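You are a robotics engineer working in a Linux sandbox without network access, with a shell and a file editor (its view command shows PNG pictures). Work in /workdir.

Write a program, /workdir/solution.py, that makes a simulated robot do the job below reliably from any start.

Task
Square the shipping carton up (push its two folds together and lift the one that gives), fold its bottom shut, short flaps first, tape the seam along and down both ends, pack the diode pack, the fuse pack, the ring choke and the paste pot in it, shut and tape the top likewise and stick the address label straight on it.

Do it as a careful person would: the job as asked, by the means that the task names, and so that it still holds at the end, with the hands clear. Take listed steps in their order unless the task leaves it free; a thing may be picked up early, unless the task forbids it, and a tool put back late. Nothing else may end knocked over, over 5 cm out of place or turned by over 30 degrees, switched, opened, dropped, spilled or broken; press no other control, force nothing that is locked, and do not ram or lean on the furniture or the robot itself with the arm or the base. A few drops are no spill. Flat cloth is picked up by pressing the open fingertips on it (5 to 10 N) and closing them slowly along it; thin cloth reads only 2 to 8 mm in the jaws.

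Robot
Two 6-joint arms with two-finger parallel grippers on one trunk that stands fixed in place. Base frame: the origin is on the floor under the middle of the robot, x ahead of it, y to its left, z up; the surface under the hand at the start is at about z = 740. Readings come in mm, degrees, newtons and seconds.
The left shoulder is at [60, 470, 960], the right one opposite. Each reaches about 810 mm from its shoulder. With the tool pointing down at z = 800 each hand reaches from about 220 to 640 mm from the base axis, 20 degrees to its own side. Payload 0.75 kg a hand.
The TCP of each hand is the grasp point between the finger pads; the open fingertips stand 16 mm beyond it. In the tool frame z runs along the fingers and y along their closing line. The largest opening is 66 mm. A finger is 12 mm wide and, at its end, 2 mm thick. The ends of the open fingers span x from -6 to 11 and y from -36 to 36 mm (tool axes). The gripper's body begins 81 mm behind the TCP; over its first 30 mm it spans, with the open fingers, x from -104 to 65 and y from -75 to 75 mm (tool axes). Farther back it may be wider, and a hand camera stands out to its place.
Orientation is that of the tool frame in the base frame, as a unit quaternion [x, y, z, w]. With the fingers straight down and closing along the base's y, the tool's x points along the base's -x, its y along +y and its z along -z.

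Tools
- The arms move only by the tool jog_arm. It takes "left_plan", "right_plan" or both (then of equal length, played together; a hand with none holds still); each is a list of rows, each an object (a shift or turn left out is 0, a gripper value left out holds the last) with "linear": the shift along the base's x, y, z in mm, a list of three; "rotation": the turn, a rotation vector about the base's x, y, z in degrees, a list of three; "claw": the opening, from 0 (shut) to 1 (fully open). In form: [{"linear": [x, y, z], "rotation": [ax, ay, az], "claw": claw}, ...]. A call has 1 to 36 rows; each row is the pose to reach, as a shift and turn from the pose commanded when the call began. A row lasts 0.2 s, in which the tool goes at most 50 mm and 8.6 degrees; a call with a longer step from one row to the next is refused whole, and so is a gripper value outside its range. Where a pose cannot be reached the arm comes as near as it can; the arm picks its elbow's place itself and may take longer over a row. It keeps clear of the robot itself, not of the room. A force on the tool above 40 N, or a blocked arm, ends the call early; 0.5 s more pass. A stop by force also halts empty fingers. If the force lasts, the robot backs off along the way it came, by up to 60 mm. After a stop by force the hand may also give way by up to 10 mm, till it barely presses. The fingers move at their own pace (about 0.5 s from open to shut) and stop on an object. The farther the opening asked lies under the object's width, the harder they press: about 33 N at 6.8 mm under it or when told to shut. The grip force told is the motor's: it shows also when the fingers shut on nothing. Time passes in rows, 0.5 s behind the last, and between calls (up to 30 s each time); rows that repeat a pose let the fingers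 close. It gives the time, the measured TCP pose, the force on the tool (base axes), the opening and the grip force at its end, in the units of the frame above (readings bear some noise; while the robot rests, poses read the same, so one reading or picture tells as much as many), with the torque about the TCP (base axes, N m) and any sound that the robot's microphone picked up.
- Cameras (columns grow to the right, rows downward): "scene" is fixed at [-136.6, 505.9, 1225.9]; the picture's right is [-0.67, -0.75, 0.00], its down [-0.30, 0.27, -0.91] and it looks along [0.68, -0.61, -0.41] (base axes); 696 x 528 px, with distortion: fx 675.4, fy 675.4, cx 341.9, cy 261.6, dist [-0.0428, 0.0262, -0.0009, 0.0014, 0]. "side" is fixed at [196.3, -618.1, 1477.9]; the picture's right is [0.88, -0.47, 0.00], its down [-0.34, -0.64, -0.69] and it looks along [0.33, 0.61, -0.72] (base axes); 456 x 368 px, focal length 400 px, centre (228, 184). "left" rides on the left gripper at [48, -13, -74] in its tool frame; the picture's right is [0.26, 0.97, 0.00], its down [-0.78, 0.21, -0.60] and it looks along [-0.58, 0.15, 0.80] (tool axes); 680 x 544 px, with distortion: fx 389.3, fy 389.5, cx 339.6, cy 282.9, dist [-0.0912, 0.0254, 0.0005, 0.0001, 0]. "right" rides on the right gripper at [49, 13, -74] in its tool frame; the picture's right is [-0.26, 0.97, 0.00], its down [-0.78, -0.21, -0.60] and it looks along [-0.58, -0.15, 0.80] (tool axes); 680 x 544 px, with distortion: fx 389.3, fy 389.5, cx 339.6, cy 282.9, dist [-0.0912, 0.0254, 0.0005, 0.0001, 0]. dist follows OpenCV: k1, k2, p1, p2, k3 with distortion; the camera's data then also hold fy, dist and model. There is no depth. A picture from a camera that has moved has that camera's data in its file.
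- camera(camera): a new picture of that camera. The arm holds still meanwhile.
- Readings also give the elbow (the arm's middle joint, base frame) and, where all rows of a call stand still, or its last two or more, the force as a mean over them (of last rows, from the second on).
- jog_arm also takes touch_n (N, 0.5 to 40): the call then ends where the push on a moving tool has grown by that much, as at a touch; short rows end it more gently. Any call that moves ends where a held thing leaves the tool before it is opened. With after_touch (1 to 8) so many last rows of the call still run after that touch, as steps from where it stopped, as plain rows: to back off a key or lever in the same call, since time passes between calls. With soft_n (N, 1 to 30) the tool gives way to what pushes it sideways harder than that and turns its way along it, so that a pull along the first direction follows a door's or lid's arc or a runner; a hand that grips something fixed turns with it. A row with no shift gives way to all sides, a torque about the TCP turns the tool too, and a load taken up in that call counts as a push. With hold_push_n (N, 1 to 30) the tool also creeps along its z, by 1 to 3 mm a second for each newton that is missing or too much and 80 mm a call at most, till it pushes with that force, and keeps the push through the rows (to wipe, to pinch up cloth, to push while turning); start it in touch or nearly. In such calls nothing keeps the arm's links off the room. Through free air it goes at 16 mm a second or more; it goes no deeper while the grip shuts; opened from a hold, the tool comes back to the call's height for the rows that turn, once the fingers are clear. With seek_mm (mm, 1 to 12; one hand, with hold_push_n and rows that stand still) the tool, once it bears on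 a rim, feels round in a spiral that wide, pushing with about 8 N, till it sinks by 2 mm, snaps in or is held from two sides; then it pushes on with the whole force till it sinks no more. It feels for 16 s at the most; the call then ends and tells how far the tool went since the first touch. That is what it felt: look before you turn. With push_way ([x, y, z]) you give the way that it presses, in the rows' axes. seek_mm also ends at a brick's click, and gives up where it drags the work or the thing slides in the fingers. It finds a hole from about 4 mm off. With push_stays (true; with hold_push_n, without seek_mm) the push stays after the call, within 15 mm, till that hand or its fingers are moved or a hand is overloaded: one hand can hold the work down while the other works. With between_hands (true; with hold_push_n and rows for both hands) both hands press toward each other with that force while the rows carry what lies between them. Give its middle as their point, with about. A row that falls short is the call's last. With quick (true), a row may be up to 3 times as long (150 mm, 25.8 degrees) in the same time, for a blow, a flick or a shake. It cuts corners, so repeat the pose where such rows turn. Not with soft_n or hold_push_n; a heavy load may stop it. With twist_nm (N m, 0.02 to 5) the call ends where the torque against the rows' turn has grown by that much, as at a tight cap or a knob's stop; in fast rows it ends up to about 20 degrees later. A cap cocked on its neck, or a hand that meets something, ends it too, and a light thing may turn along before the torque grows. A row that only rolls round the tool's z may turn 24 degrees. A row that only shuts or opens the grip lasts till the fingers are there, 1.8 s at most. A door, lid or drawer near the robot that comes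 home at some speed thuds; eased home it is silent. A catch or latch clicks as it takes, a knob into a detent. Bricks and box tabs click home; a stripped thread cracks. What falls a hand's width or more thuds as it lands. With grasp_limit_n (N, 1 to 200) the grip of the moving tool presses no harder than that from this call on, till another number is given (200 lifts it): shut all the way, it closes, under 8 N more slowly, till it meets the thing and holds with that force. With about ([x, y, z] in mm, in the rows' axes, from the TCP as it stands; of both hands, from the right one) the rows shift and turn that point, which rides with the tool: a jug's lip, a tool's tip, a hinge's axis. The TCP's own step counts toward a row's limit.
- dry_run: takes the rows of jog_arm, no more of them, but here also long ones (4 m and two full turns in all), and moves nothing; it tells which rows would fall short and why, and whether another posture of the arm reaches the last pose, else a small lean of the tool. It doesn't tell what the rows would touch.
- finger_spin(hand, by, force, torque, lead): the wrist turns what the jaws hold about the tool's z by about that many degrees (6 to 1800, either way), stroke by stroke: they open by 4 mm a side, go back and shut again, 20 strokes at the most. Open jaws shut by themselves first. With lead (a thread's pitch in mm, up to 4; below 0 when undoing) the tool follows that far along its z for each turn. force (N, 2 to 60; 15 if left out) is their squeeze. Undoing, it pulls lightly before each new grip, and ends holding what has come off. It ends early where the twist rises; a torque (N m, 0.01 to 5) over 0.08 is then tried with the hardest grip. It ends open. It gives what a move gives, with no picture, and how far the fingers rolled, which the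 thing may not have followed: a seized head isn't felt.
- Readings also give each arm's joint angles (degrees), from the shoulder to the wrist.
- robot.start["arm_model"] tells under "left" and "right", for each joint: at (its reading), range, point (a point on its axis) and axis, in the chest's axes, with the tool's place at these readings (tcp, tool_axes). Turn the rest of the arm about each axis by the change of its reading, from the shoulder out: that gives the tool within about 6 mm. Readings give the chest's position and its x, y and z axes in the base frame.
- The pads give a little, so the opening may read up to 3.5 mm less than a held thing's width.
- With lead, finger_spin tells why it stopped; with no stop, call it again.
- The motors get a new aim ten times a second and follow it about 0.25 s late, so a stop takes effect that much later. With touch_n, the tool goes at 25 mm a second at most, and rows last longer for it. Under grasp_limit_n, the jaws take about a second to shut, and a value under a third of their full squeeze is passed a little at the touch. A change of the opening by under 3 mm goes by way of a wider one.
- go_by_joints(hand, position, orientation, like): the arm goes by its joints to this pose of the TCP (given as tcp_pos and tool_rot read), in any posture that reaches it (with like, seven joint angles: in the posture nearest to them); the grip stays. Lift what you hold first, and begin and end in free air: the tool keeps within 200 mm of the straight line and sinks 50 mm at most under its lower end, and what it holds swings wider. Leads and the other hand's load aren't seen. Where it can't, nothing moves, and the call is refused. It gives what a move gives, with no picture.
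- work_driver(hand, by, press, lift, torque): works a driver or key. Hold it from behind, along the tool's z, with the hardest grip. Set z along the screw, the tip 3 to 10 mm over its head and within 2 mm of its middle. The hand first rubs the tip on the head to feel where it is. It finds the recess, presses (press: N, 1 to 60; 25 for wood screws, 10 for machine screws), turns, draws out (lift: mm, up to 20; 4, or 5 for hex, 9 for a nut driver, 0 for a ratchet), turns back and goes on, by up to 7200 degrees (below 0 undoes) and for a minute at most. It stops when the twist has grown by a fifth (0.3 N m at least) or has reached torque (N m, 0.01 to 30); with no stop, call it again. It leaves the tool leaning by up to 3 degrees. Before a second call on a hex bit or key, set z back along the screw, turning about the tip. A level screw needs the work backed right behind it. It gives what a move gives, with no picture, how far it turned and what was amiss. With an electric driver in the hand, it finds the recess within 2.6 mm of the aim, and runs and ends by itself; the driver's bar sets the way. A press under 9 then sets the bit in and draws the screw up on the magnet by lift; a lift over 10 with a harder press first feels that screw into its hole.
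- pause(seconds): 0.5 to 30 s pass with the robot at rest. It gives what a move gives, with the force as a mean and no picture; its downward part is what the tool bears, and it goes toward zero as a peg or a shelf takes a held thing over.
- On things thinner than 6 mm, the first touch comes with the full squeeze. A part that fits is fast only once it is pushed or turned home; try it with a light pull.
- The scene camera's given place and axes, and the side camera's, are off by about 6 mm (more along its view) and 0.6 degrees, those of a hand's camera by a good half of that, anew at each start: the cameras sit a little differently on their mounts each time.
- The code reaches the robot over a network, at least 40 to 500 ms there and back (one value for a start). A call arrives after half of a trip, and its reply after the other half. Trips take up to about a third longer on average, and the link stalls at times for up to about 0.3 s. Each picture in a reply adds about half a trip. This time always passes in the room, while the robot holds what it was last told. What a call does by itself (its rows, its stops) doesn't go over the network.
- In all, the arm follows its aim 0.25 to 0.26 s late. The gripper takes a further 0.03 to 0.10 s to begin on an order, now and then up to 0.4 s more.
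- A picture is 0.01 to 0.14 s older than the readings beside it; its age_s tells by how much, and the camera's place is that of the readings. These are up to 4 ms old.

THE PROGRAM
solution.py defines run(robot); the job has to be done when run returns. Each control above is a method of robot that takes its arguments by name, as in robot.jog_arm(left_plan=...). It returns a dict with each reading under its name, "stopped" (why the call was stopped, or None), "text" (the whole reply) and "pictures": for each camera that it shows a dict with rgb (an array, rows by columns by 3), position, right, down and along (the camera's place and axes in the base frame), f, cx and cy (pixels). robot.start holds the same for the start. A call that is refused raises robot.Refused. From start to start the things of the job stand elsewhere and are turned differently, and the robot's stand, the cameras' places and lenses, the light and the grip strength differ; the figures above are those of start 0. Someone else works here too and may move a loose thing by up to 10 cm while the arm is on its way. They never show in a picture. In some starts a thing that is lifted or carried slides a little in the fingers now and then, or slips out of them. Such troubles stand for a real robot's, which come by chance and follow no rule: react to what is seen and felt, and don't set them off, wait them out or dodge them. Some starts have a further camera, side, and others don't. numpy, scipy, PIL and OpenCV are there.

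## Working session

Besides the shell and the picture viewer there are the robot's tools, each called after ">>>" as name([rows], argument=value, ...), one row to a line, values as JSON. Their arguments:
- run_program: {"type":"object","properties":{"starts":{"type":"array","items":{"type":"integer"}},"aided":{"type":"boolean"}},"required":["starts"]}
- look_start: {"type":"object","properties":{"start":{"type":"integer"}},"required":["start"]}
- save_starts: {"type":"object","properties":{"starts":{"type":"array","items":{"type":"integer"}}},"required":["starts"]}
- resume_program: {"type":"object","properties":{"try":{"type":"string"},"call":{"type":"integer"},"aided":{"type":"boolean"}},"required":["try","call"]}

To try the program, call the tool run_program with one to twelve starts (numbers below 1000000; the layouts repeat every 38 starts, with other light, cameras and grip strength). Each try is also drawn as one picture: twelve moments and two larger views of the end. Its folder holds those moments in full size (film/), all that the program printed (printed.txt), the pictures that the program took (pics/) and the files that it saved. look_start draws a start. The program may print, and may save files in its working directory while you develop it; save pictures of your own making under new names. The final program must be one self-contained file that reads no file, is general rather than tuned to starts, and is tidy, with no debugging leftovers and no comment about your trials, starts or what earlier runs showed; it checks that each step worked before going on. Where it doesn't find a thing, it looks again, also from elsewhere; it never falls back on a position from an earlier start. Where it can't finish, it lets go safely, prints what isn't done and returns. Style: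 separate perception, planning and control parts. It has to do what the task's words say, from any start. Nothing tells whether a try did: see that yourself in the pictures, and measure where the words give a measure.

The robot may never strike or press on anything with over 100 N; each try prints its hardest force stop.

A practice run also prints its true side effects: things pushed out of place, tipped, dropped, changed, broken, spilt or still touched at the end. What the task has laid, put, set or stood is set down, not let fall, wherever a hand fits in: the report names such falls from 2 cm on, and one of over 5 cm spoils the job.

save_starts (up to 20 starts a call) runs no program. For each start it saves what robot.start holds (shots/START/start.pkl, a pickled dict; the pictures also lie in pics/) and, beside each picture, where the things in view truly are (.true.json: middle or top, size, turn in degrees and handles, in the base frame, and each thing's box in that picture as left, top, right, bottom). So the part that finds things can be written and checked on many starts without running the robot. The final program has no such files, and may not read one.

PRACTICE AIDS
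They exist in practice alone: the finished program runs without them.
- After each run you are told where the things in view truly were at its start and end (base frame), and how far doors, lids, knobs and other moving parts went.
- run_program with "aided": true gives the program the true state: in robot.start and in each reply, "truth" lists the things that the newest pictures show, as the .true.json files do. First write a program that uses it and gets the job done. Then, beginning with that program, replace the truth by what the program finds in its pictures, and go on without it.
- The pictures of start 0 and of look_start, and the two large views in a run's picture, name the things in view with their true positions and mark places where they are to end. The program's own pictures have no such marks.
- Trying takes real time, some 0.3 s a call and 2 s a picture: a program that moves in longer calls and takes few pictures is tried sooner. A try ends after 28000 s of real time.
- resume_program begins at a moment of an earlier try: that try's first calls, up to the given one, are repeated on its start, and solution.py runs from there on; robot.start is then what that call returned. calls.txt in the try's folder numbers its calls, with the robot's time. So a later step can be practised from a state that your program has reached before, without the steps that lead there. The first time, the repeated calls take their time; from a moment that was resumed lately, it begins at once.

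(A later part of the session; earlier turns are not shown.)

```bash
cd /workdir; cat prog/f_job.py
```

```text
from e_control import *


# ======================================================================================
# The job. Every step looks, plans, acts and checks, and can be begun again from any state.
# ======================================================================================

REST = (20, -20, 120, 0, 70, 20)
CALIBRATION_POSTURES = {
    'left': ((50, 34, 76, -86, 25, -122), (51, 32, 71, -15, 49, 25), (66, 44, 76, -100, 72, -11), (56, 43, 68, -72, 40, 74),
             (51, 16, 82, 14, 26, 121), (29, -32, 134, 48, 27, 21), (80, 1, 135, -90, 63, 12)),
    'right': ((64, 37, 84, -82, 68, -112), (47, 29, 73, -55, 62, -12), (58, 42, 69, -65, 51, 120), (35, 25, 72, 10, 63, 24),
              (-6, 2, 111, 73, 48, 64), (44, -35, 154, -77, 22, 5), (65, -29, 144, -107, 35, -111))}
VIEWPOINTS = ((0, 1), (35, 0.9), (-35, 1.25), (10, 1.6), (60, 1.1))    # swing round the thing, and share of the distance
GOOD_FIT, TRIES = 0.5, 5
NO_PUSH = wrench()


class Moved(Trouble):
    """A thing is no longer where it was seen."""


class Eyes:
    """Takes the cameras to the things and keeps the scene up to date."""

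    def __init__(self, rig, scene):
        self.rig, self.scene = rig, scene
        self.other_states = ()
        self.filled = 0.15

    def look(self, hand, point, swing=0, elevation=52, distance=340, steady=False):
        """A list with one view of the point, or an empty one if the camera cannot get there."""
        rig = self.rig
        plan = plan_look(self.scene, hand, rig[hand].mount, rig[OTHER[hand]].balls(12), point,
                         toward_shoulder(hand, point) + swing, elevation, distance, steady)
        if plan.score < 0 or rig[hand].held:
            return []
        rig.travel(hand, plan.tools[hand](), FULL_GAP, hold=2)
        return [rig.picture(hand)]

    def find(self, name, near, hands, reach=130, swing=180, rise=0, distance=340, wanted=2, views=()):
        """The frame of a rigid thing, and the views that showed it."""
        views = list(views)
        for (side, far), hand in zip(VIEWPOINTS, itertools.cycle(hands)):
            views += self.look(hand, apply(near, LOOKS[name].centre), side, 66, distance * far)
            frame, quality = locate(views[-2:], name, near, reach, swing, rise)
            if quality > LOOKS[name].good_fit:
                if len(views) >= wanted:
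                    return frame, views
                near = frame
        raise Trouble(f'the {name} was not found')

    def confirm(self, hand, name, frame):
        """Looks once more from where the hand stands, just before it takes the thing."""
        found, quality = locate([self.rig.picture(hand)], name, frame, 0)
        if quality < 0.6 * LOOKS[name].good_fit or np.linalg.norm(apply(found, LOOKS[name].centre) - apply(frame, LOOKS[name].centre)) > 9:
            raise Moved(f'the {name} is not where it was seen')

    def see_carton(self, hands=HANDS, flaps=()):
        """Finds the carton anew; returns the views."""
        scene = self.scene
        for swing, far in VIEWPOINTS[:4]:
            views = [view for hand in hands for view in self.look(hand, scene.carton.middle, swing, 52, 420 * far)]
            fits = [locate_carton(views, state, flaps) for state in (scene.carton, *self.other_states)]
            carton, quality = max(fits, key=lambda found: found[1])
            if quality > GOOD_FIT:
                scene.carton, self.other_states = carton, ()
                return views
        raise Trouble('the carton was not found')

    def see_inside(self, name):
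        """Whether a look from above shows the good in its place in the carton, or more on its floor than the last look did."""
        carton = self.scene.carton
        views = self.look('right', carton.middle, 0, 90, 280, steady=True)
        if not views:
            raise Trouble('the camera cannot look into the carton')
        slot, floor = (share_of(views, other_than_board, apply(carton.frame, patch(middle, half, GOODS[name][2] - SHORT_HINGE)))
                       for middle, half in ((SLOTS[name], (18, 18)), ((0, 0), (80, 56))))
        inside = slot > 0.3 or floor > self.filled + 0.03
        self.filled = floor if inside else self.filled
        return inside

    def confirm_carton(self, *hands):
        if any(disagreement(self.rig.picture(hand), self.scene.carton, self.scene.edge) > 0.1 for hand in hands):
            raise Moved('the carton is not where it was seen')


class Job:
    def __init__(self, robot):
        self.scene = Scene()
        self.rig = Rig(robot, self.scene)
        self.eyes = Eyes(self.rig, self.scene)
        self.tries = 0
        self.wary = True
        self.gun_home = self.feeder_home = None
        self.taped = self.label_laid = False

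    def stages(self):
        def closing(end):
            return [(f'folding the short {end} flaps', self.fold_short_flaps),
                    (f'folding the long {end} flaps', self.fold_long_flaps), (f'taping the {end}', self.tape)]

        return [('calibrating the cameras', self.calibrate), ('finding the things', self.survey),
                ('making room', self.make_room), ('opening the carton', self.open_carton), ('squaring the carton', self.overbend),
                ('standing the carton up', self.stand_up), *closing('bottom'), ('turning the carton over', self.turn_over),
                *((f'packing the {name}', functools.partial(self.pack, name)) for name in GOODS),
                *closing('top'), ('sticking the label on', self.stick_label), ('putting the label feeder back', self.restore_feeder)]

    def attempt(self, stage):
        """Does a step; after trouble the hands are drawn back, the carton is found anew and it is tried again."""
        self.tries, surprises = 0, 0
        for attempt in itertools.count():
            self.wary = surprises < 2
            try:
                if attempt:
                    self.recover()
                return stage()
            except Moved as trouble:
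                print(trouble)
                surprises += 1
            except (Trouble, self.rig.robot.Refused) as trouble:
                print(trouble)
                self.tries += 1
                if self.tries >= TRIES:
                    raise Trouble(trouble) from trouble

    # ---- Common moves

    def rest(self, *hands):
        for hand in hands:
            self.rig.travel(hand, REST)

    def approach(self, poses, gaps, back=STANDOFF, check=True):
        """Brings the hands along their fingers to poses by the carton, after a last look at it."""
        for hand, tool in poses.items():
            self.rig.travel(hand, backed(tool, back), gaps[hand], hold=1)
        if check and self.wary:
            self.eyes.confirm_carton(*poses)
        self.rig.move(step=15, hold=1, **poses)
        self.rig.settle(*poses)

    def leave(self, *hands, back=STANDOFF):
        self.rig.move(step=15, pushes=dict.fromkeys(hands, NO_PUSH), **{hand: backed(self.rig[hand].goal, back) for hand in hands})

    def lift_off(self, hand, shift):
        """Eases a downward push before the hand rises, so that it drags nothing along."""
        goal = self.rig[hand].goal
        self.rig.move(step=4, pushes={hand: NO_PUSH}, **{hand: shifted(goal, 12 * Z)})
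        self.rig.move(step=12, **{hand: shifted(goal, shift)})

    def withdraw(self):
        """Frees the hands from whatever they touch. The gun is put back while the left hand still holds the carton."""
        rig = self.rig
        for hand in HANDS[::-1]:
            arm = rig[hand]
            if arm.held and not holds(arm):
                self.scene.lose(arm.held[0], arm.tool @ inverse(arm.held[1]))
                arm.release()
            arm.ease()
            if not arm.held:
                rig.stay(3, gaps={hand: min(arm.gap + 14, FULL_GAP) if arm.gap > arm.opening + 1 else arm.opening})
            for _ in range(4):
                goal = plan_retreat(self.scene, hand, arm.goal, arm.opening, arm.load, rig[OTHER[hand]].balls(20))
                if goal is None:
                    break
                rig.move(step=12, **{hand: goal})
            if arm.held and arm.held[0] == 'gun':
                self.return_gun()

    def recover(self):
        self.withdraw()
        carton = self.scene.carton
        if carton is not None and self.scene.gun is not None:
            self.eyes.see_carton(flaps=(2, 3) if carton.standing else ())

    def give_up(self):
        """Sets down what the hands hold, puts the feeder back and takes the hands away, as far as each can be done."""
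        def empty_hands():
            for hand in HANDS:
                if self.rig[hand].held:
                    self.set_aside(hand)

        for step in (self.withdraw, empty_hands, self.restore_feeder, self.withdraw, functools.partial(self.rest, *HANDS)):
            with contextlib.suppress(Trouble, self.rig.robot.Refused):
                step()

    # ---- Getting to know the room

    def calibrate(self):
        rig, views = self.rig, {hand: [] for hand in HANDS}
        self.rest('right')
        for hand in HANDS:
            for posture in CALIBRATION_POSTURES[hand]:
                rig.travel(hand, posture + rig.rng.uniform(-1, 1, 6) * (3, 0, 0, 6, 6, 12) * (self.tries > 0), hold=3)
                views[hand].append(rig.picture(hand))
            self.rest(hand)
        found, spots, doubt = calibrate(views['left'] + views['right'])
        if doubt > 0.6:
            raise Trouble('the pictures do not agree')
        self.scene.card = find_card(spots, self.scene.table)
        for hand in HANDS:
            rig[hand].recalibrate(*found[hand], table_tint(views[hand]))

    def find_feeder(self, reach=120):
        """Finds the feeder by its label, or by its own outline once that is gone; returns the views."""
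        scene = self.scene
        if scene.label is None:
            scene.feeder, views = self.eyes.find('feeder', scene.feeder, ('left',), 40, 20, distance=380)
        else:
            scene.label, views = self.eyes.find('label', scene.label, ('left',), reach, 50, 3, 300)
            scene.feeder = scene.label @ pose(None, (30, 0, -FEEDER_SIZE[2]))
        return views

    def survey(self):
        scene, eyes = self.scene, self.eyes
        scene.label = flat_pose(350, 130, scene.table + FEEDER_SIZE[2], 0)
        views = self.find_feeder(200)
        scene.table = scene.feeder[2, 3]
        scene.tray, over_tray = eyes.find('tray', flat_pose(575, 190, scene.table, 0), ('left',), 170)
        for name in GOODS:
            near = shifted(scene.tray, TRAY_FLOOR * Z)
            frame, quality = locate(over_tray, name, near, 95)
            scene.goods[name] = frame if quality > LOOKS[name].good_fit else eyes.find(name, near, ('left',), 110, distance=260)[0]
        middle, over_carton = eyes.find('flat carton', flat_pose(460, -160, scene.table, -90), HANDS, 180, distance=420)
        gun, over_gun = eyes.find('gun', flat_pose(625, -540, scene.table + GUN_HALF, 0), ('right',), 180, 40, distance=400)
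        scene.edge = find_edge(views + over_carton + over_gun, scene.table)
        scene.carton, scene.gun = flat_carton(giving_way(over_carton, middle)), gun

    # ---- Making room

    def shove_feeder(self, shift):
        rig, scene = self.rig, self.scene
        plan = plan_shove(scene, shift)
        if plan.score < 0:
            raise Trouble('the label feeder is out of reach')
        (hand, tool), = plan.tools.items()
        self.rest(OTHER[hand])
        self.approach(plan.poses(0, 15), {hand: FULL_GAP}, 30, check=False)
        rig.move(step=5, **{hand: tool(0, 0)})
        rig.stay(3, pushes={hand: FEEDER_DRAG * unit(shift)})
        parts = int(np.linalg.norm(shift) / 50) + 1
        for part in range(parts):
            rig.move(step=8, **{hand: tool((part + 1) / parts, 0)})
            if apart(rig[hand].tool, rig[hand].goal)[0] > 35:
                raise Trouble('the label feeder does not slide')
            scene.shift_feeder(shift / parts)
        rig.move(step=8, pushes={hand: NO_PUSH}, **{hand: tool(1, 25)})
        self.leave(hand, back=30)
        self.rest('right')
        self.find_feeder()

    def make_room(self):
        """Slides the label feeder aside if it stands in the left hand's way."""
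        if self.tries:
            self.find_feeder()
        shift = room_shift(self.scene)
        if shift is not None:
            self.feeder_home = self.scene.feeder if self.feeder_home is None else self.feeder_home
            self.shove_feeder(shift)

    def restore_feeder(self):
        scene, home = self.scene, self.feeder_home
        if home is not None:
            self.find_feeder()
            self.bring(functools.partial(yielding_scores, home=home), grid((400, 460, 520), (-170, -230), (0, -45)))
            for tolerated in (15, 28, 32, 36, 38):
                if apart(scene.feeder, home)[0] > tolerated:
                    self.shove_feeder(next_shift(scene.feeder, home))
            distance, angle = apart(scene.feeder, home)
            if distance > 42 or angle > 27:
                raise Trouble('the label feeder is not back in its place')
        self.rest(*HANDS)

    # ---- Moving the carton

    def bring(self, scores, seeds):
        """Moves the carton until it stands where scores(scene, carton) are good."""
        scene = self.scene
        for moving in (3, 6, 9, 12, 48, 60):
            start = scene.carton
            score, goal = best_place(start, seeds, lambda there: itertools.chain(scores(scene, there), reaching_scores(scene, start, there)), moving)
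            if score <= GRAZING:
                raise Trouble('there is no room for the carton')
            if goal is start:
                return start
            self.drag(goal) if start.skew < 45 else self.draw(goal) if start.pinchable else self.carry(goal)
            self.eyes.see_carton()
            seeds = [(*goal.middle[:2], yaw_of(goal.frame))]
        raise Trouble('the carton does not go where it is led')

    def drag(self, goal):
        """Slides the flat carton toward the goal: with both hands, or without a turn with the right one alone."""
        rig, scene = self.rig, self.scene
        _, way = best_slide(scene, scene.carton, goal)
        straight = slides(scene.carton, scene.carton.moved(goal.middle - scene.carton.middle, 0))[0]
        for way, hands in [(way[:count], HANDS) for count in (7, 5, 3)] + [(straight[:count], ('right',)) for count in (7, 5, 3)]:
            plan = plan_drag(scene, way, hands)
            if min(plan.score, passage(scene, way)) > 0:
                break
        else:
            raise Trouble('the flat carton is out of reach')
        self.approach({hand: shifted(tool, 12 * Z) for hand, tool in plan.poses(way[0]).items()}, dict.fromkeys(hands, 0))
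        rig.move(step=5, hold=2, pushes=dict.fromkeys(hands, -11 * Z), **plan.poses(way[0]))
        for before, after in itertools.pairwise(way[::2]):
            goals = plan.poses(after)
< truncated lines 306-551 >
...for shares, force in ((np.arange(1, 7) / 16, 2), (np.arange(7, 17) / 16, 3)):
            rig.move(pushes={'right': force * Z}, right=[raised(share) for share in shares])
        hanging = shifted(raised(1), 45 * Z)
        rig.move(step=12, pushes={'right': gun_wrench(hanging, 0 * Z)}, right=hanging)
        self.check_hold(rig['right'])

    def return_gun(self):
        rig, scene, arm = self.rig, self.scene, self.rig['right']
        raised = plan_raising(scene, self.gun_home).tools['right']
        over = shifted(raised(1), 45 * Z)
        if arm.goal[2, 3] > over[2, 3] - 20:
            rig.move(right=gun_way(scene, arm.goal, over, arm.load))
        upright = min(1, np.degrees(np.arcsin(-(arm.goal @ inverse(GUN_GRIP))[2, 0].clip(-1, 0))) / 88)
        for shares, force in ((np.linspace(upright, upright * 0.4, 10), 4), (np.linspace(upright * 0.4, 0, 7), 1)):
            rig.move(step=15, pushes={'right': force * Z}, right=[raised(share) for share in shares])
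        rig.stay(4, gaps={'right': 44}, pushes={'right': NO_PUSH})
        arm.release()
        scene.gun = self.gun_home
        self.leave('right', back=80)
        scene.gun, _ = self.eyes.find('gun', scene.gun, ('right',), distance=330, wanted=1)
        distance, angle = apart(scene.gun, self.gun_home)
        if distance > 35 or angle > 20:
            raise Trouble('the gun is not back in its place')
        self.gun_home = None

    def press_top(self, spot, gap, force):
        """The left hand comes down on the long flaps and keeps them shut."""
        self.rig.travel('left', shifted(spot, 30 * Z), gap, hold=1)
        self.rig.move(step=6, hold=3, pushes={'left': -force * Z}, left=spot)
        self.check_shut('left')

    def check_shut(self, hand):
        if lowest(self.rig[hand].tool) > self.scene.carton.top + 9:
            raise Trouble('the long flaps do not lie flat')

    def shut_seam(self):
        """The right hand shuts the long flaps, and the left one takes them over."""
        rig, scene, carton = self.rig, self.scene, self.scene.carton
        spot = plan_pressing(scene, carton, plan_taping(scene, carton), False).tools['left']()
        right = plan_shutting(scene, carton, spot).tools['right']
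        self.rest('left')
        rig.travel('right', right(70), FULL_GAP, hold=1)
        if self.wary:
            self.eyes.confirm_carton('right')
        rig.settle('right')
        rig.move(step=6, hold=3, pushes={'right': -20 * Z}, right=right(0))
        self.check_shut('right')
        scene.carton = replace(carton, up=SHUT)
        self.press_top(spot, FULL_GAP, 22)
        rig.move(step=10, pushes={'right': NO_PUSH}, right=[right(0), right(70)])

    def roll_tape(self):
        rig, scene, arm = self.rig, self.scene, self.rig['right']
        carton = scene.carton
        taping, ahead = plan_taping(scene, carton), seam_frame(carton)[:3, 0]
        gun = taping.tools['right']

        def roll(force, *stations, step=5, hold=0):
            rig.move(step, 3, hold, pushes={'right': gun_wrench(gun(*stations[-1]), force)}, right=[gun(*station) for station in stations])
            self.check_hold(arm)

        def press(way, force, *station):
            """Returns the push that makes the roller bear on an end wall with that force; much more would twist the gun."""
            push, gap = 4.0, arm.gap
            for _ in range(6):
                roll(push * way, station, step=3, hold=2)
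                lack = force - roller_force(arm.tool, arm.moment, way)
                if lack < (0.8 if 'rip' in rig.heard else 0.3) or arm.gap > gap + 2:
                    break
                push += min(lack, 2.5)
            return push * way

        def lay(force, station):
            """Rolls on to the station; tells whether tape was heard to be laid."""
            heard = len(rig.heard)
            roll(force, station, step=4)
            if 'snap' in rig.heard:
                raise Trouble('the tape tore')
            return 'rip' in rig.heard[heard:]

        def height():
            return (inverse(seam_frame(carton)) @ arm.tool @ inverse(GUN_GRIP))[2, 3]

        def lay_top(*spots):
            """The roller is aimed at the height where it rests, and lower if the tape does not stick."""
            for along, share in spots:
                station = (along, height(), share)
                if not any(lay(-force * Z, station) for force in (13, 18, 23)):
                    raise Trouble('the tape does not stick to the flaps')

        def lay_near_end(force):
            """Rolls down the near wall until the tape is long enough, or is cut."""
            sag = np.clip(-9 - height(), -10, 10)
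            roll(0 * Z, (131, sag - 19, 1))
            rig.heard = ''
            push = press(-ahead, force, 116, sag - 19, 1)
            heard = len(rig.heard)
            for depth in (29, 39, 48):
                roll(push if 'rip' in rig.heard else push - depth / 25 * ahead, (116, sag - depth, 1), step=4)
                if 'snap' in rig.heard:
                    break
            if 'rip' not in (rig.heard if height() < -33 else rig.heard[heard:]):
                raise Trouble('the tape does not take on the near end')
            if 'snap' in rig.heard:
                roll(0 * Z, (140, sag - depth, 1), (150, -30, 0.3), step=12)
            else:
                roll(-2 * ahead, (116, sag - depth, 0.3))
                roll(0 * Z, (150, -30, 0.3), step=12)

        rig.move(right=gun_way(scene, arm.goal, gun(-140, -45, 0, 110), arm.load))
        rig.heard = ''
        for force in (5.1, 5.6):
            roll(0 * Z, (-135, -45, 0), step=20, hold=1)
            rig.settle('right')
            heard = len(rig.heard)
            rolled = lay(press(ahead, force, -116, -45, 0), (-116, -8, 0))
            if rolled or 'rip' in rig.heard[heard:] and roller_force(arm.tool, arm.moment, ahead) > 3:
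                break
        else:
            raise Trouble('the tape does not take on the far end')
        roll(0 * Z, (-119, -4, 0), (-114, 22, 0), (-92, 20, 0), step=4)
        roll(-13 * Z, (-92, 8, 0), step=3, hold=2)
        lay_top((-50, 0), (-5, 0))
        self.lift_off('left', 50 * Z + 10 * ahead)
        self.press_top(plan_pressing(scene, carton, taping, True).tools['left'](), 0, 20)
        lay_top((45, 0.05), (94, 0.1))
        roll(0 * Z, (100, 20, 0.1), step=3)
        roll(0 * Z, (118, 22, 1), (131, 9, 1), (131, -9, 1), step=6, hold=1)
        lay_near_end(force)
        roll(0 * Z, (170, 60, 0.1), step=15)

    def tape(self):
        rig, scene = self.rig, self.scene
        if not self.taped:
            self.fold_long_flaps()
            self.bring(taping_scores, grid((370, 420), (-70, -120, -170), (0,)))
            self.shut_seam()
            self.eyes.see_carton(('right',))
            self.fetch_gun()
            self.roll_tape()
            self.taped = True
            self.lift_off('left', 50 * Z)
        elif self.gun_home is not None:
            self.fetch_gun()
        if rig['right'].held:
            self.return_gun()
        views = self.eyes.see_carton(flaps=(2, 3))
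        if min(scene.carton.up[2:]) < 75 or share_of(views, tape_colour, apply(seam_frame(scene.carton), np.outer(np.linspace(-90, 90, 40), X))) < 0.85:
            self.taped = False
            raise Trouble('the seam is not taped shut')
        scene.carton = replace(scene.carton, up=SHUT)

    # ---- Packing

    def close(self, hand, name, grip):
        """Shuts the jaws on a thing, which from then on rides with the hand."""
        arm = self.rig[hand]
        self.rig.stay(5, gaps={hand: 0})
        arm.hold(name, grip)
        if not holds(arm):
            arm.release()
            self.rig.stay(3, gaps={hand: FULL_GAP})
            raise Trouble(f'the fingers missed the {name}')
        self.scene.take(name)

    @staticmethod
    def check_hold(arm):
        if not holds(arm):
            raise Trouble(f'the {arm.held[0]} slipped from the fingers')

    def find_good(self, hand, name):
        """Looks for the good where it was, on the tray or on the bench."""
        scene = self.scene
        frame = scene.goods[name]
        for reach in (125, 30):
            frame[2, 3] = scene.floor_at(frame[:3, 3])
            frame, _ = self.eyes.find(name, frame, (hand,), reach, distance=240, wanted=1)
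            if scene.floor_at(frame[:3, 3]) == frame[2, 3]:
                break
        scene.goods[name] = frame

    def take(self, hand, name, grips):
        rig, scene = self.rig, self.scene
        plan, grip = plan_taking(scene, hand, name, scene.goods[name], grips)
        if plan.score < GRAZING:
            raise Trouble(f'the {name} is out of reach')
        tool = plan.tools[hand]
        rig.travel(hand, backed(tool(0), 55), taking_gap(name), hold=2)
        if self.wary:
            self.eyes.confirm(hand, name, scene.goods[name])
        rig.settle(hand)
        rig.move(step=10, hold=1, **{hand: tool(0)})
        rig.settle(hand)
        self.close(hand, name, grip)
        rig.move(step=12, **{hand: tool(50)})
        self.check_hold(rig[hand])

    def set_aside(self, hand):
        """Sets the held thing down where both hands can reach it."""
        rig, scene, arm = self.rig, self.scene, self.rig[hand]
        name, grip = arm.held
        plan = plan_handover(scene, name, [(0, grip)], hand)
        if plan.score < 0:
            raise Trouble(f'there is no room to set the {name} down')
        tool = plan.tools[hand]
        rig.travel(hand, tool(50))
        rig.move(step=8, hold=2, **{hand: tool(-2)})
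        self.check_hold(arm)
        rig.stay(4, gaps={hand: taking_gap(name)})
        arm.release()
        scene.lose(name, tool(0) @ inverse(grip))
        self.leave(hand, back=55)

    def fetch_good(self, name):
        """Gets the good into the right hand, by way of the left one if it lies too far off."""
        rig, scene, grips = self.rig, self.scene, [(0, packing_grip(name))]
        if not rig['left'].held:
            self.bring(functools.partial(packing_scores, names=list(scene.goods)), grid((400, 460, 520), (-220, -280, -340), (0, -45, -90)))
            if plan_taking(scene, 'right', name, scene.goods[name], grips)[0].score < 5:
                self.rest('right')
                self.find_good('left', name)
                self.take('left', name, handover_grips(scene, name))
        if rig['left'].held:
            self.set_aside('left')
        self.rest('left')
        self.find_good('right', name)
        self.take('right', name, grips)

    def put_in(self, name):
        rig, arm = self.rig, self.rig['right']
        plan = plan_placing(self.scene, self.scene.carton, name)
        if plan.score < 0:
            self.set_aside('right')
            raise Trouble('the hand cannot reach into the carton')
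        tool = plan.tools['right']
        rig.travel('right', tool(170), hold=2)
        if self.wary:
            self.eyes.confirm_carton('right')
        rig.settle('right')
        rig.move(step=12, hold=1, right=tool(36))
        rig.move(step=6, turning=3, hold=2, right=[tool(16), tool(0)])
        self.check_hold(arm)
        rig.stay(4, gaps={'right': GOODS[name][1] + 7})
        arm.release()
        rig.move(step=12, turning=4, right=[tool(16), tool(36), tool(170)])

    def pack(self, name):
        rig, scene = self.rig, self.scene
        if name in scene.goods and scene.carton.covers(scene.goods[name][:3, 3]):
            scene.take(name)
        if name in scene.goods or rig['left'].held:
            self.fetch_good(name)
        if rig['right'].held:
            self.put_in(name)
        self.eyes.see_carton(('right',))
        if not self.eyes.see_inside(name):
            scene.lose(name, shifted(scene.carton.frame, 150 * Y))
            raise Trouble(f'the {name} is not in the carton')

    # ---- Labelling

    def peel_label(self):
        rig, scene = self.rig, self.scene
        self.find_feeder()
        plan = plan_peeling(scene)
        if plan.score < 0:
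            raise Trouble('the label is out of reach')
        tool = plan.tools['left']()
        rig.travel('left', backed(tool, 45), PEELING_GAP, hold=2)
        if self.wary:
            self.eyes.confirm('left', 'label', scene.label)
        rig.move(step=6, hold=1, left=tool)
        rig.settle('left')
        self.close('left', 'label', inverse(scene.label) @ tool)
        rig.move(step=10, left=[shifted(tool, 20 * Z - 5 * scene.feeder[:3, 0]), shifted(tool, 80 * Z), shifted(tool, 170 * Z)])

    def stick_label(self):
        rig, scene = self.rig, self.scene
        if not self.label_laid:
            if not rig['left'].held:
                if plan_peeling(scene).score < 0:
                    self.restore_feeder()
                self.bring(labelling_scores, grid((380, 430, 480), (-70, -130, -190), (0, -25, -50)))
                self.rest('right')
                self.peel_label()
            plan = plan_laying(scene, scene.carton)
            lay, dab = (lambda *station: plan.tools['left'](station, None)), (lambda *spot: plan.tools['right'](None, spot))
            rig.travel('right', dab(70, -70, 60), 0, hold=1)
            rig.move(left=[shifted(lay(-40, 110, 40), 50 * Z), lay(-20, 110, 40)])
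            if self.wary:
                self.eyes.confirm_carton('right')
            rig.settle('left')
            rig.move(step=5, hold=2, left=[lay(*station) for station in ((-12, 76, 40), (-22, 58, 38), (-34, 35, 36), (-41, 15, 35), (-42, 7, 35))])
            rig.move(step=10, right=[dab(40, 0, 30), dab(40, 0, 1)])
            rig.stay(4, pushes={'right': -8 * Z})
            rig.stay(4, gaps={'left': 10})
            rig['left'].release()
            self.label_laid = True
            rig.move(step=4, left=lay(-75, 14, 35))
            rig.move(left=lay(-110, 70, 35))
            self.rest('left')
            for last, spot in itertools.pairwise(((40, 0), (0, 0), (-44, 0), (-44, 25), (-44, -25), (0, -25), (44, -25), (44, 25), (0, 25))):
                rig.move(step=12, pushes={'right': NO_PUSH}, right=dab(*last, 14))
                rig.move(step=12, right=[dab(*spot, 14), dab(*spot, 2)])
                rig.move(hold=2, pushes={'right': -6 * Z}, right=dab(*spot, 0))
            rig.move(step=12, pushes={'right': NO_PUSH}, right=dab(*spot, 60))
        views = self.eyes.see_carton()
        found, quality = locate(views, 'label', label_place(scene.carton), 60, 40)
        if quality < GOOD_FIT or abs(wrap(yaw_of(found) - yaw_of(scene.carton.frame), 180)) > 10:
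            raise Trouble('the label does not sit straight on the carton')


def run(robot):
    job = Job(robot)
    stages = job.stages()
    for index, (name, stage) in enumerate(stages):
        try:
            job.attempt(stage)
        except Trouble:
            print('Not done:', ', '.join(name for name, _ in stages[index:]))
            return job.give_up()
    print('The carton is packed, taped and labelled.')
```

```bash
cd /workdir; sed -n 304,552p prog/f_job.py
```

```text
        for before, after in itertools.pairwise(way[::2]):
            goals = plan.poses(after)
            rig.stay(2, pushes={hand: 5 * unit((goals[hand] - plan.tools[hand](before))[:3, 3] + 1e-6 * Z) - 11 * Z for hand in hands})
            rig.move(step=8, hold=1, **goals)
        scene.carton = way[-1]
        rig.move(step=6, pushes=dict.fromkeys(hands, NO_PUSH), **{hand: shifted(rig[hand].tool, 12 * Z) for hand in hands})
        self.leave(*hands)

    def draw(self, goal):
        """Leads the open carton by one of its flaps."""
        rig, scene = self.rig, self.scene
        start = scene.carton
        _, way = best_way(scene, start, goal)
        plan = plan_pinch(scene, way)
        if plan.score <= GRAZING:
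            raise Trouble('no hand can lead the carton there')
        (hand, tool), = plan.tools.items()
        self.rest(OTHER[hand])
        self.approach(plan.poses(start), {hand: 30})
        rig.stay(4, gaps={hand: 0})
        if rig[hand].gap < 0.8:
            rig.stay(2, gaps={hand: 30})
            raise Trouble('the fingers missed the flap')
        self.eyes.other_states = (start, goal)
        rig.move(step=14, turning=4, **{hand: [shifted(tool(carton), 2 * Z) for carton in way]})
        rig.move(hold=2, **{hand: tool(goal)})
        scene.carton = goal
        rig.stay(3, gaps={hand: 26})
        self.leave(hand)

    def carry(self, goal):
        """Takes the carton between both hands to the goal."""
        rig, scene = self.rig, self.scene
        start = scene.carton
        plan, way = plan_carry(scene, start, goal), carry_way(scene, start, goal)
        if plan.score <= GRAZING:
            raise Trouble('the hands cannot carry the carton there')
        grip, *_ = squeeze_frame(start, goal)

        def squeeze(carton):
            across = (carton.frame @ grip)[:3, 0]
            return {hand: -SIDE[hand] * 7 * across for hand in HANDS}

        self.approach(plan.poses(start, 20), dict.fromkeys(HANDS, 0), 30)
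        rig.move(step=8, **plan.poses(start, 0))
        rig.stay(4, pushes=squeeze(start))
        self.eyes.other_states = (start, goal)
        for part in (way[1:6], way[6:10], way[10:-1]):
            rig.move(step=12, pushes=squeeze(part[-1]), **plan.ways([(carton, 0) for carton in part]))
            scene.carton = min((start, goal), key=lambda state: apart(state.frame, part[-1].frame)[1])
        rig.move(step=4, hold=2, **plan.poses(goal.at(shifted(goal.frame, -2 * Z)), 0))
        scene.carton = goal
        rig.move(step=6, pushes=dict.fromkeys(HANDS, NO_PUSH), **plan.poses(goal, 20))
        self.leave(*HANDS, back=30)

    # ---- Squaring up

    def open_carton(self):
        rig, scene = self.rig, self.scene
        if scene.carton.skew > 12:
            return
        scene.carton = replace(scene.carton, skew=FLAT)
        carton = self.bring(squaring_scores, grid((400, 450, 500), (-90, -150, -210, -270), (-90, -70, -110)))
        plan, along = plan_opening(scene, carton), carton.footing()[:3, 0]
        self.approach({hand: shifted(tool, Z * (scene.table + 6 - lowest(tool))) for hand, tool in plan.poses(FLAT, 12).items()},
                      dict.fromkeys(HANDS, 0), 30)
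        rig.feel_down(*HANDS)
        level = {hand: lowest(rig[hand].tool) - scene.table for hand in HANDS}
        level['right'] += (0, 1.2, -1, 2, 0)[self.tries]

        def poses(skew, out):
            return {hand: shifted(tool, Z * (level[hand] - (hand == 'left'))) for hand, tool in plan.poses(skew, out).items()}

        def pushes(force):
            return {'left': 0.75 * force * along, 'right': -force * along}

        def span():
            return np.linalg.norm(apply(rig['left'].tool, FINGERTIP) - apply(rig['right'].tool, FINGERTIP))

        force = (17, 17, 19, 19, 15)[self.tries]
        rig.move(step=4, hold=1, **poses(FLAT, 9))
        rig.settle('right', within=0.8)
        rig.move(step=4, hold=1, **poses(FLAT, 0))
        rig.stay(8, pushes=pushes(force))
        flat_span = span()
        for skew in (10, 25):
            rig.move(step=5, hold=1, **poses(skew, 0))
        if span() > flat_span - 3.5:
            rig.move(step=8, **poses(FLAT, 0))
            rig.move(step=4, pushes=pushes(0), **poses(FLAT, 12))
            raise Trouble('the fold did not give')
        for skew, share in ((35, 0.85), (45, 0.68), (55, 0.45), (60, 0.35)):
            rig.move(step=8, pushes=pushes(share * force), **poses(skew, 0))
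        rig.move(step=12, pushes=pushes(0), **{hand: [poses(45, 2)[hand], poses(20, 20)[hand]] for hand in HANDS})
        scene.table += (level['left'] + level['right']) / 2
        scene.carton = replace(carton, skew=21).on(scene.table)
        self.leave(*HANDS, back=30)
        self.eyes.see_carton()
        if scene.carton.skew <= 12:
            raise Trouble('the carton fell flat again')

    def overbend(self):
        """Bends the walls past the square, so that they spring back to it."""
        rig, scene = self.rig, self.scene
        self.open_carton()
        carton = scene.carton
        if carton.skew < 85:
            plan = plan_overbend(scene, carton)
            if plan.score < GRAZING:
                raise Trouble('the hands cannot reach the opened carton')
            footing, wall = carton.footing(), plan.tools['right']
            first = max(10, carton.skew - 12)
            pin = plan.tools['left'](first, 165, BOARD)
            self.approach({'left': shifted(pin, 5 * Z), 'right': wall(first, 165, BOARD)}, dict.fromkeys(HANDS, 0), 35)
            rig.move(step=6, hold=1, pushes={'left': -14 * Z}, left=pin, right=wall(first, 150, BOARD))
            arc = [(angle, 133, max(BOARD, 20 - (angle - first - 10) / 3)) for angle in np.arange(first + 15, 136, 5)]
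            rig.move(step=12, right=[wall(*station) for station in arc])
            rig.move(step=6, pushes={'right': -3 * footing[:3, :3] @ unit(X + Z)}, right=wall(141, 133, BOARD))
            rig.wait(16)
            rig.move(step=12, pushes={'right': NO_PUSH}, right=[wall(angle, 133, BOARD) for angle in range(130, 70, -10)] + [wall(60, 150, 30)])
            scene.carton = replace(carton, skew=90)
            self.leave(*HANDS)
            self.eyes.see_carton()
        if scene.carton.skew < 85:
            raise Trouble('the carton is not square yet')

    def stand_up(self):
        scene = self.scene
        if scene.carton.lying:
            self.overbend()
            start = scene.carton
            _, goal = best_place(stood_up(scene, start, 430), grid((380, 430, 480), (-60, -120, -180), (-90, -70)),
                                 lambda there: itertools.chain(short_flap_scores(scene, there), reaching_scores(scene, start, there)), 0)
            self.draw(goal)
            self.eyes.see_carton()
        if not scene.carton.standing:
            raise Trouble('the carton does not stand on its flaps')

    def turn_over(self):
        """Two quarter turns, end over end."""
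        scene = self.scene
        for _ in range(5):
            views = self.eyes.see_carton()
            scene.carton = taped_way(views, scene.carton)
            if scene.carton.frame[2, 2] < -0.5:
                scene.carton = Carton(scene.carton.frame @ pose(rot_y(180)), up=UPRIGHT, down=SHUT)
                self.taped = False
                return
            self.carry(plan_tumble(scene, scene.carton))
        raise Trouble('the carton did not turn over')

    # ---- Folding

    def fold_short_flaps(self):
        rig, scene = self.rig, self.scene
        carton = self.bring(short_flap_scores, grid((380, 430, 480), (-60, -120, -180), (-90, -70, -110)))
        plan = plan_short_flaps(scene, carton)
        self.approach(plan.poses(0, 20), dict.fromkeys(HANDS, 0))
        rig.move(step=6, **plan.poses(0, 0))
        for first, last, force in ((0, 30, 2), (30, 60, 3), (60, 90, 4), (90, 120, 4), (120, 142.5, 4)):
            rig.move(pushes={hand: -force * carton.flap(SHORT_FLAP[hand], last)[:3, 0] for hand in HANDS},
                     **plan.ways([(angle, 0) for angle in np.arange(first + 7.5, last + 1, 7.5)]))
        rig.wait(12)
        rig.move(pushes=dict.fromkeys(HANDS, NO_PUSH), **plan.ways([(angle, 0) for angle in np.arange(135, 59, -7.5)]))
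        scene.carton = replace(carton.skewed(90), up=(73, 73, 0, 0))
        self.leave(*HANDS, back=60)
        self.eyes.see_carton(flaps=(0, 1))
        if min(scene.carton.up[:2]) < 10:
            raise Trouble('a short flap sprang back')
        scene.carton = replace(scene.carton, up=(73, 73, 0, 0))

    def fold_long_flap(self, hand, tool, forces, bracing):
        """Folds the hand's long flap flat, while the other hand bears down with the force bracing."""
        rig, carton, first = self.rig, self.scene.carton, 0
        rig.move(step=6, **{hand: tool(0)})
        for last, force in forces:
            normal = carton.flap(LONG_FLAP[hand], last)[:3, 0]
            rig.move(pushes={hand: -force * normal, OTHER[hand]: force * normal * (1, 1, 0) - bracing * Z},
                     **{hand: [tool(angle) for angle in np.arange(first + 7.5, last + 1, 7.5)], OTHER[hand]: rig[OTHER[hand]].goal})
            if apart(rig[hand].tool, rig[hand].goal)[0] > 20:
                raise Trouble('a long flap jams')
            first = last
        rig.stay(3, pushes={hand: -16 * Z})
        if uppermost(rig[hand].tool, rig[hand].gap) > carton.top + 12:
            raise Trouble('a long flap does not go down')

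    def wedge_short_flaps(self, spread):
        """The right fingers spread between the edges of the short flaps and take them down."""
        rig, arm = self.rig, self.rig['right']
        rig.move(step=12, hold=1, right=spread(47))
        rig.settle('right')
        rig.stay(3, gaps={'right': 54})
        for height, force in ((40, 7), (33, 10), (27, 10), (23, 10), (22, 14), (22, 18), (22, 21)):
            rig.move(step=3, hold=1, pushes={'right': -force * Z}, right=spread(height))
            tip = apply(inverse(self.scene.carton.frame) @ arm.tool, FINGERTIP)[2]
            if tip + wedge_depth(LENGTH - 2 * FLAP, arm.gap) < SHORT_HINGE - 0.5:
                return rig.move(hold=1, pushes={'right': -6 * Z}, right=spread(tip))
        raise Trouble('the short flaps do not go down')

    def fold_long_flaps(self):
        rig, scene = self.rig, self.scene
        if min(scene.carton.up[2:]) < 32:
            carton = self.bring(long_flap_scores, grid((370, 420, 470), (-70, -120, -170), (0, -20, 20)))
            first = plan_first_long_flap(scene, carton)
            spread, fold = functools.partial(first.tools['right'], 0, 0), first.tools['left']
            rig.travel('right', spread(130), 46)
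            self.approach({'left': fold(0, 20)}, {'left': FULL_GAP})
            self.wedge_short_flaps(spread)
            self.fold_long_flap('left', lambda angle: fold(angle, 0), ((30, 3), (60, 4), (97.5, 10)), 3)
            scene.carton = replace(carton, up=(90, 90, 90, 0))
            rig.stay(3, gaps={'right': 30}, pushes={'right': NO_PUSH})
            rig.move(right=spread(140))
            second = plan_second_long_flap(scene, carton, rig['left'].goal).tools['right']
            self.approach({'right': second(0, 20)}, {'right': 0}, check=False)
            self.fold_long_flap('right', lambda angle: second(angle, 0), ((15, 3), (30, 5), (60, 5), (97.5, 8)), 17)
            rig.wait(12)
            back = np.arange(90, 40, -7.5)
            rig.move(pushes=dict.fromkeys(HANDS, NO_PUSH), left=[fold(angle, 0) for angle in back], right=[second(angle, 0) for angle in back])
            scene.carton = replace(carton, up=(88, 88, 52, 52))
            self.leave(*HANDS, back=60)
            self.eyes.see_carton(flaps=(2, 3))
        if min(scene.carton.up[2:]) < 32:
            raise Trouble('a long flap sprang back')

    # ---- Taping

    def fetch_gun(self):
        rig, scene = self.rig, self.scene
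        scene.gun, _ = self.eyes.find('gun', scene.gun, ('right',), swing=180 if self.gun_home is not None else 40, distance=330, wanted=1)
        plan = plan_raising(scene, scene.gun)
        if plan.score < 0:
            raise Trouble('the gun cannot be raised where it lies')
        raised = plan.tools['right']
        rig.travel('right', backed(raised(0), 80), 44, hold=2)
        if self.wary:
            self.eyes.confirm('right', 'gun', scene.gun)
        rig.move(step=15, hold=1, right=backed(raised(0), 12))
        self.gun_home = scene.gun if self.gun_home is None else self.gun_home
        for setback in (0, 2, 4):
            rig.settle('right')
            rig.move(step=4, hold=1, right=shifted(raised(0), -setback * scene.gun[:3, 0]))
            rig.stay(5, gaps={'right': 0})
            if rig['right'].gap < HANDLE_GAP or setback == 4:
                break
            rig.stay(3, gaps={'right': 44})
            rig.move(step=6, hold=1, right=backed(rig['right'].goal, 12))
        self.close('right', 'gun', GUN_GRIP)
        for shares, force in ((np.arange(1, 7) / 16, 2), (np.arange(7, 17) / 16, 3)):
            rig.move(pushes={'right': force * Z}, right=[raised(share) for share in shares])
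```

```bash
cd /workdir; ./o.sh 72 4 | tail -40; ./o.sh 72 18 | tail -30; cat o.sh t.sh
```

```text
550   draw [ 456. -132.] -60
566   see mine[ 394 -168  789]y-60 sk90 up[0 0 0 0] -> mine[ 397 -169  789]y-60 sk90 up[0 0 0 0] | true  c[ 395 -168  787]y120t90
587   see mine[ 397 -169  789]y-60 sk90 up[73 73  0  0] -> mine[ 397 -169  789]y-59 sk90 up[92 40  0  0] | true ltf=76 rtf=70 c[ 396 -168  787]y121t90
== 15 folding the long top flaps call 587 t0 real 2232
587   draw [ 408. -134.] 0
602   see mine[ 408 -206  789]y-0 sk90 up[73 73  0  0] -> mine[ 409 -207  789]y-1 sk90 up[73 73  0  0] | true ltf=76 rtf=70 c[ 410 -204  787]y178t90
637   see mine[ 409 -207  789]y-1 sk90 up[88 88 52 52] -> mine[ 401 -208  789]y-2 sk90 up[88 88 63 52] | true btf=53 ftf=53 c[ 402 -205  787]y177t90
== 16 taping the top call 637 t0 real 2394
650   see mine[ 401 -208  789]y-2 sk90 up[90 90 90 90] -> mine[ 399 -208  789]y-3 sk90 up[90 90 90 90] | true  c[ 403 -205  787]y177t90
674 !! ['heard: snap, rip']
675 !! ['heard: rip, rip']
TROUBLE the tape tore @ 675 tape>roll_tape>lay_top><genexpr>>lay>_t
677 !! ['heard: snap']
689   see mine[ 399 -208  789]y-3 sk90 up[90 90 90 90] -> mine[ 400 -209  789]y-3 sk90 up[90 90 92 92] | true  c[ 402 -206  787]y177t90
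699   see mine[ 400 -209  789]y-3 sk90 up[90 90 90 90] -> mine[ 400 -210  789]y-3 sk90 up[90 90 90 90] | true  c[ 403 -206  787]y177t90
734 !! ['heard: snap, rip, rip']
TROUBLE the tape tore @ 734 tape>roll_tape>lay>_t
736 !! ['heard: snap']
748   see mine[ 400 -210  789]y-3 sk90 up[90 90 90 90] -> mine[ 400 -209  789]y-3 sk90 up[90 90 92 92] | true  c[ 402 -206  787]y177t90
758   see mine[ 400 -209  789]y-3 sk90 up[90 90 90 90] -> mine[ 402 -209  789]y-3 sk90 up[90 90 90 90] | true  c[ 403 -206  787]y177t90
781 !! ['heard: snap, rip']
782 !! ['heard: rip, rip']
TROUBLE the tape tore @ 782 tape>roll_tape>lay_top><genexpr>>lay>_t
784 !! ['heard: snap']
796   see mine[ 402 -209  789]y-3 sk90 up[90 90 90 90] -> mine[ 401 -209  789]y-4 sk90 up[90 90 92 92] | true  c[ 402 -206  787]y176t90
807   see mine[ 401 -209  789]y-4 sk90 up[90 90 90 90] -> mine[ 401 -208  789]y-3 sk90 up[90 90 90 90] | true  c[ 403 -205  787]y177t90
833 !! ['heard: snap, rip']
834 !! ['heard: rip, rip']
TROUBLE the tape tore @ 834 tape>roll_tape>lay_top><genexpr>>lay>_t
836 !! ['heard: snap']
848   see mine[ 401 -208  789]y-3 sk90 up[90 90 90 90] -> mine[ 403 -209  789]y-3 sk90 up[90 90 92 92] | true  c[ 403 -206  787]y177t90
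861   see mine[ 403 -209  789]y-3 sk90 up[90 90 90 90] -> mine[ 402 -209  789]y-4 sk90 up[90 90 90 90] | true  c[ 404 -206  787]y177t90
886 !! ['heard: rip, rip']
887 !! ['heard: rip, rip']
893 !! ['heard: rip, rip']
894 !! ['heard: rip, rip']
TROUBLE the tape does not take on the near end @ 903 tape>roll_tape>lay_near_end>_t
903 FAILED ("Trouble(Trouble('the tape does not take on the near end'))", ['attempt'])
908 !! ['heard: snap']
== end call 941 t2247 real 3477 cpu 170
802 !! ['heard: rip, rip']
TROUBLE the tape does not take on the near end @ 812 tape>roll_tape>lay_near_end>_t
814 !! ['heard: snap']
826   see mine[ 401 -191  791]y1 sk90 up[90 90 90 90] -> mine[ 452 -175  791]y19 sk90 up[90 90 92 92] | true  c[ 452 -178  787]y-162t90
826   carry [ 408. -134.] 0
849   see mine[ 408 -206  791]y-0 sk90 up[90 90 92 92] -> mine[ 406 -207  791]y1 sk90 up[90 90 92 92] | true  c[ 406 -211  787]y180t90
859   see mine[ 406 -207  791]y1 sk90 up[90 90 90 90] -> mine[ 407 -208  791]y1 sk90 up[90 90 90 90] | true  c[ 407 -211  787]y-180t90
879 !! ['heard: rip, rip']
882 !! ['heard: rip, rip']
883 !! ['heard: rip, rip']
889 !! ['heard: rip, rip, rip']
890 !! ['heard: rip, rip, rip']
TROUBLE the tape does not take on the near end @ 900 tape>roll_tape>lay_near_end>_t
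901 !! ['heard: snap, rip']
903 !! ['heard: snap']
917   see mine[ 407 -208  791]y1 sk90 up[90 90 90 90] -> mine[ 407 -207  791]y0 sk90 up[90 90 92 92] | true  c[ 407 -212  787]y-180t90
930   see mine[ 407 -207  791]y0 sk90 up[90 90 90 90] -> mine[ 408 -209  791]y1 sk90 up[90 90 90 90] | true  c[ 407 -212  787]y-180t90
960 !! ['heard: snap, rip']
TROUBLE the tape tore @ 960 tape>roll_tape>lay>_t
962 !! ['heard: snap']
974   see mine[ 408 -209  791]y1 sk90 up[90 90 90 90] -> mine[ 409 -208  791]y1 sk90 up[90 90 92 92] | true  c[ 408 -212  787]y-180t90
985   see mine[ 409 -208  791]y1 sk90 up[90 90 90 90] -> mine[ 409 -208  791]y1 sk90 up[90 90 90 90] | true  c[ 408 -212  787]y-180t90
1011 !! ['heard: rip, rip']
1012 !! ['heard: rip, rip']
1018 !! ['heard: rip, rip']
1019 !! ['heard: rip, rip']
TROUBLE the tape does not take on the near end @ 1028 tape>roll_tape>lay_near_end>_t
1028 FAILED ("Trouble(Trouble('the tape does not take on the near end'))", ['attempt'])
1032 !! ['heard: snap']
== end call 1065 t2461 real 3855 cpu 205
#!/bin/bash
# o.sh [run] : prints out.txt of all starts of the (last) run
r=${1:-$(ls /workdir/runs | grep -E '^[0-9]{3}_' | tail -1 | cut -c1-3)}
for d in /workdir/runs/$(printf %03d $((10#$r)))_start${2:-*}; do echo "##### $(basename $d)"; cut -c1-${W:-230} $d/out.txt; done
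#!/bin/bash
# t.sh run start first last : compact trace
awk -v a=$3 -v b=$4 '$1>=a && $1<=b' /workdir/runs/$(printf %03d $1)_start$2/trace.txt | grep -v "${5:-NOTHING}" | sed -E 's/^([0-9]+) t[0-9]+ [a-z_]+>/\1 /; s/roll_tape>//; s/>move//; s/_w>//; s/gun:[^i]*t([0-9]+) in/t\1 /; s/\[ +/[/g; s/ +/ /g' | cut -c1-230
```

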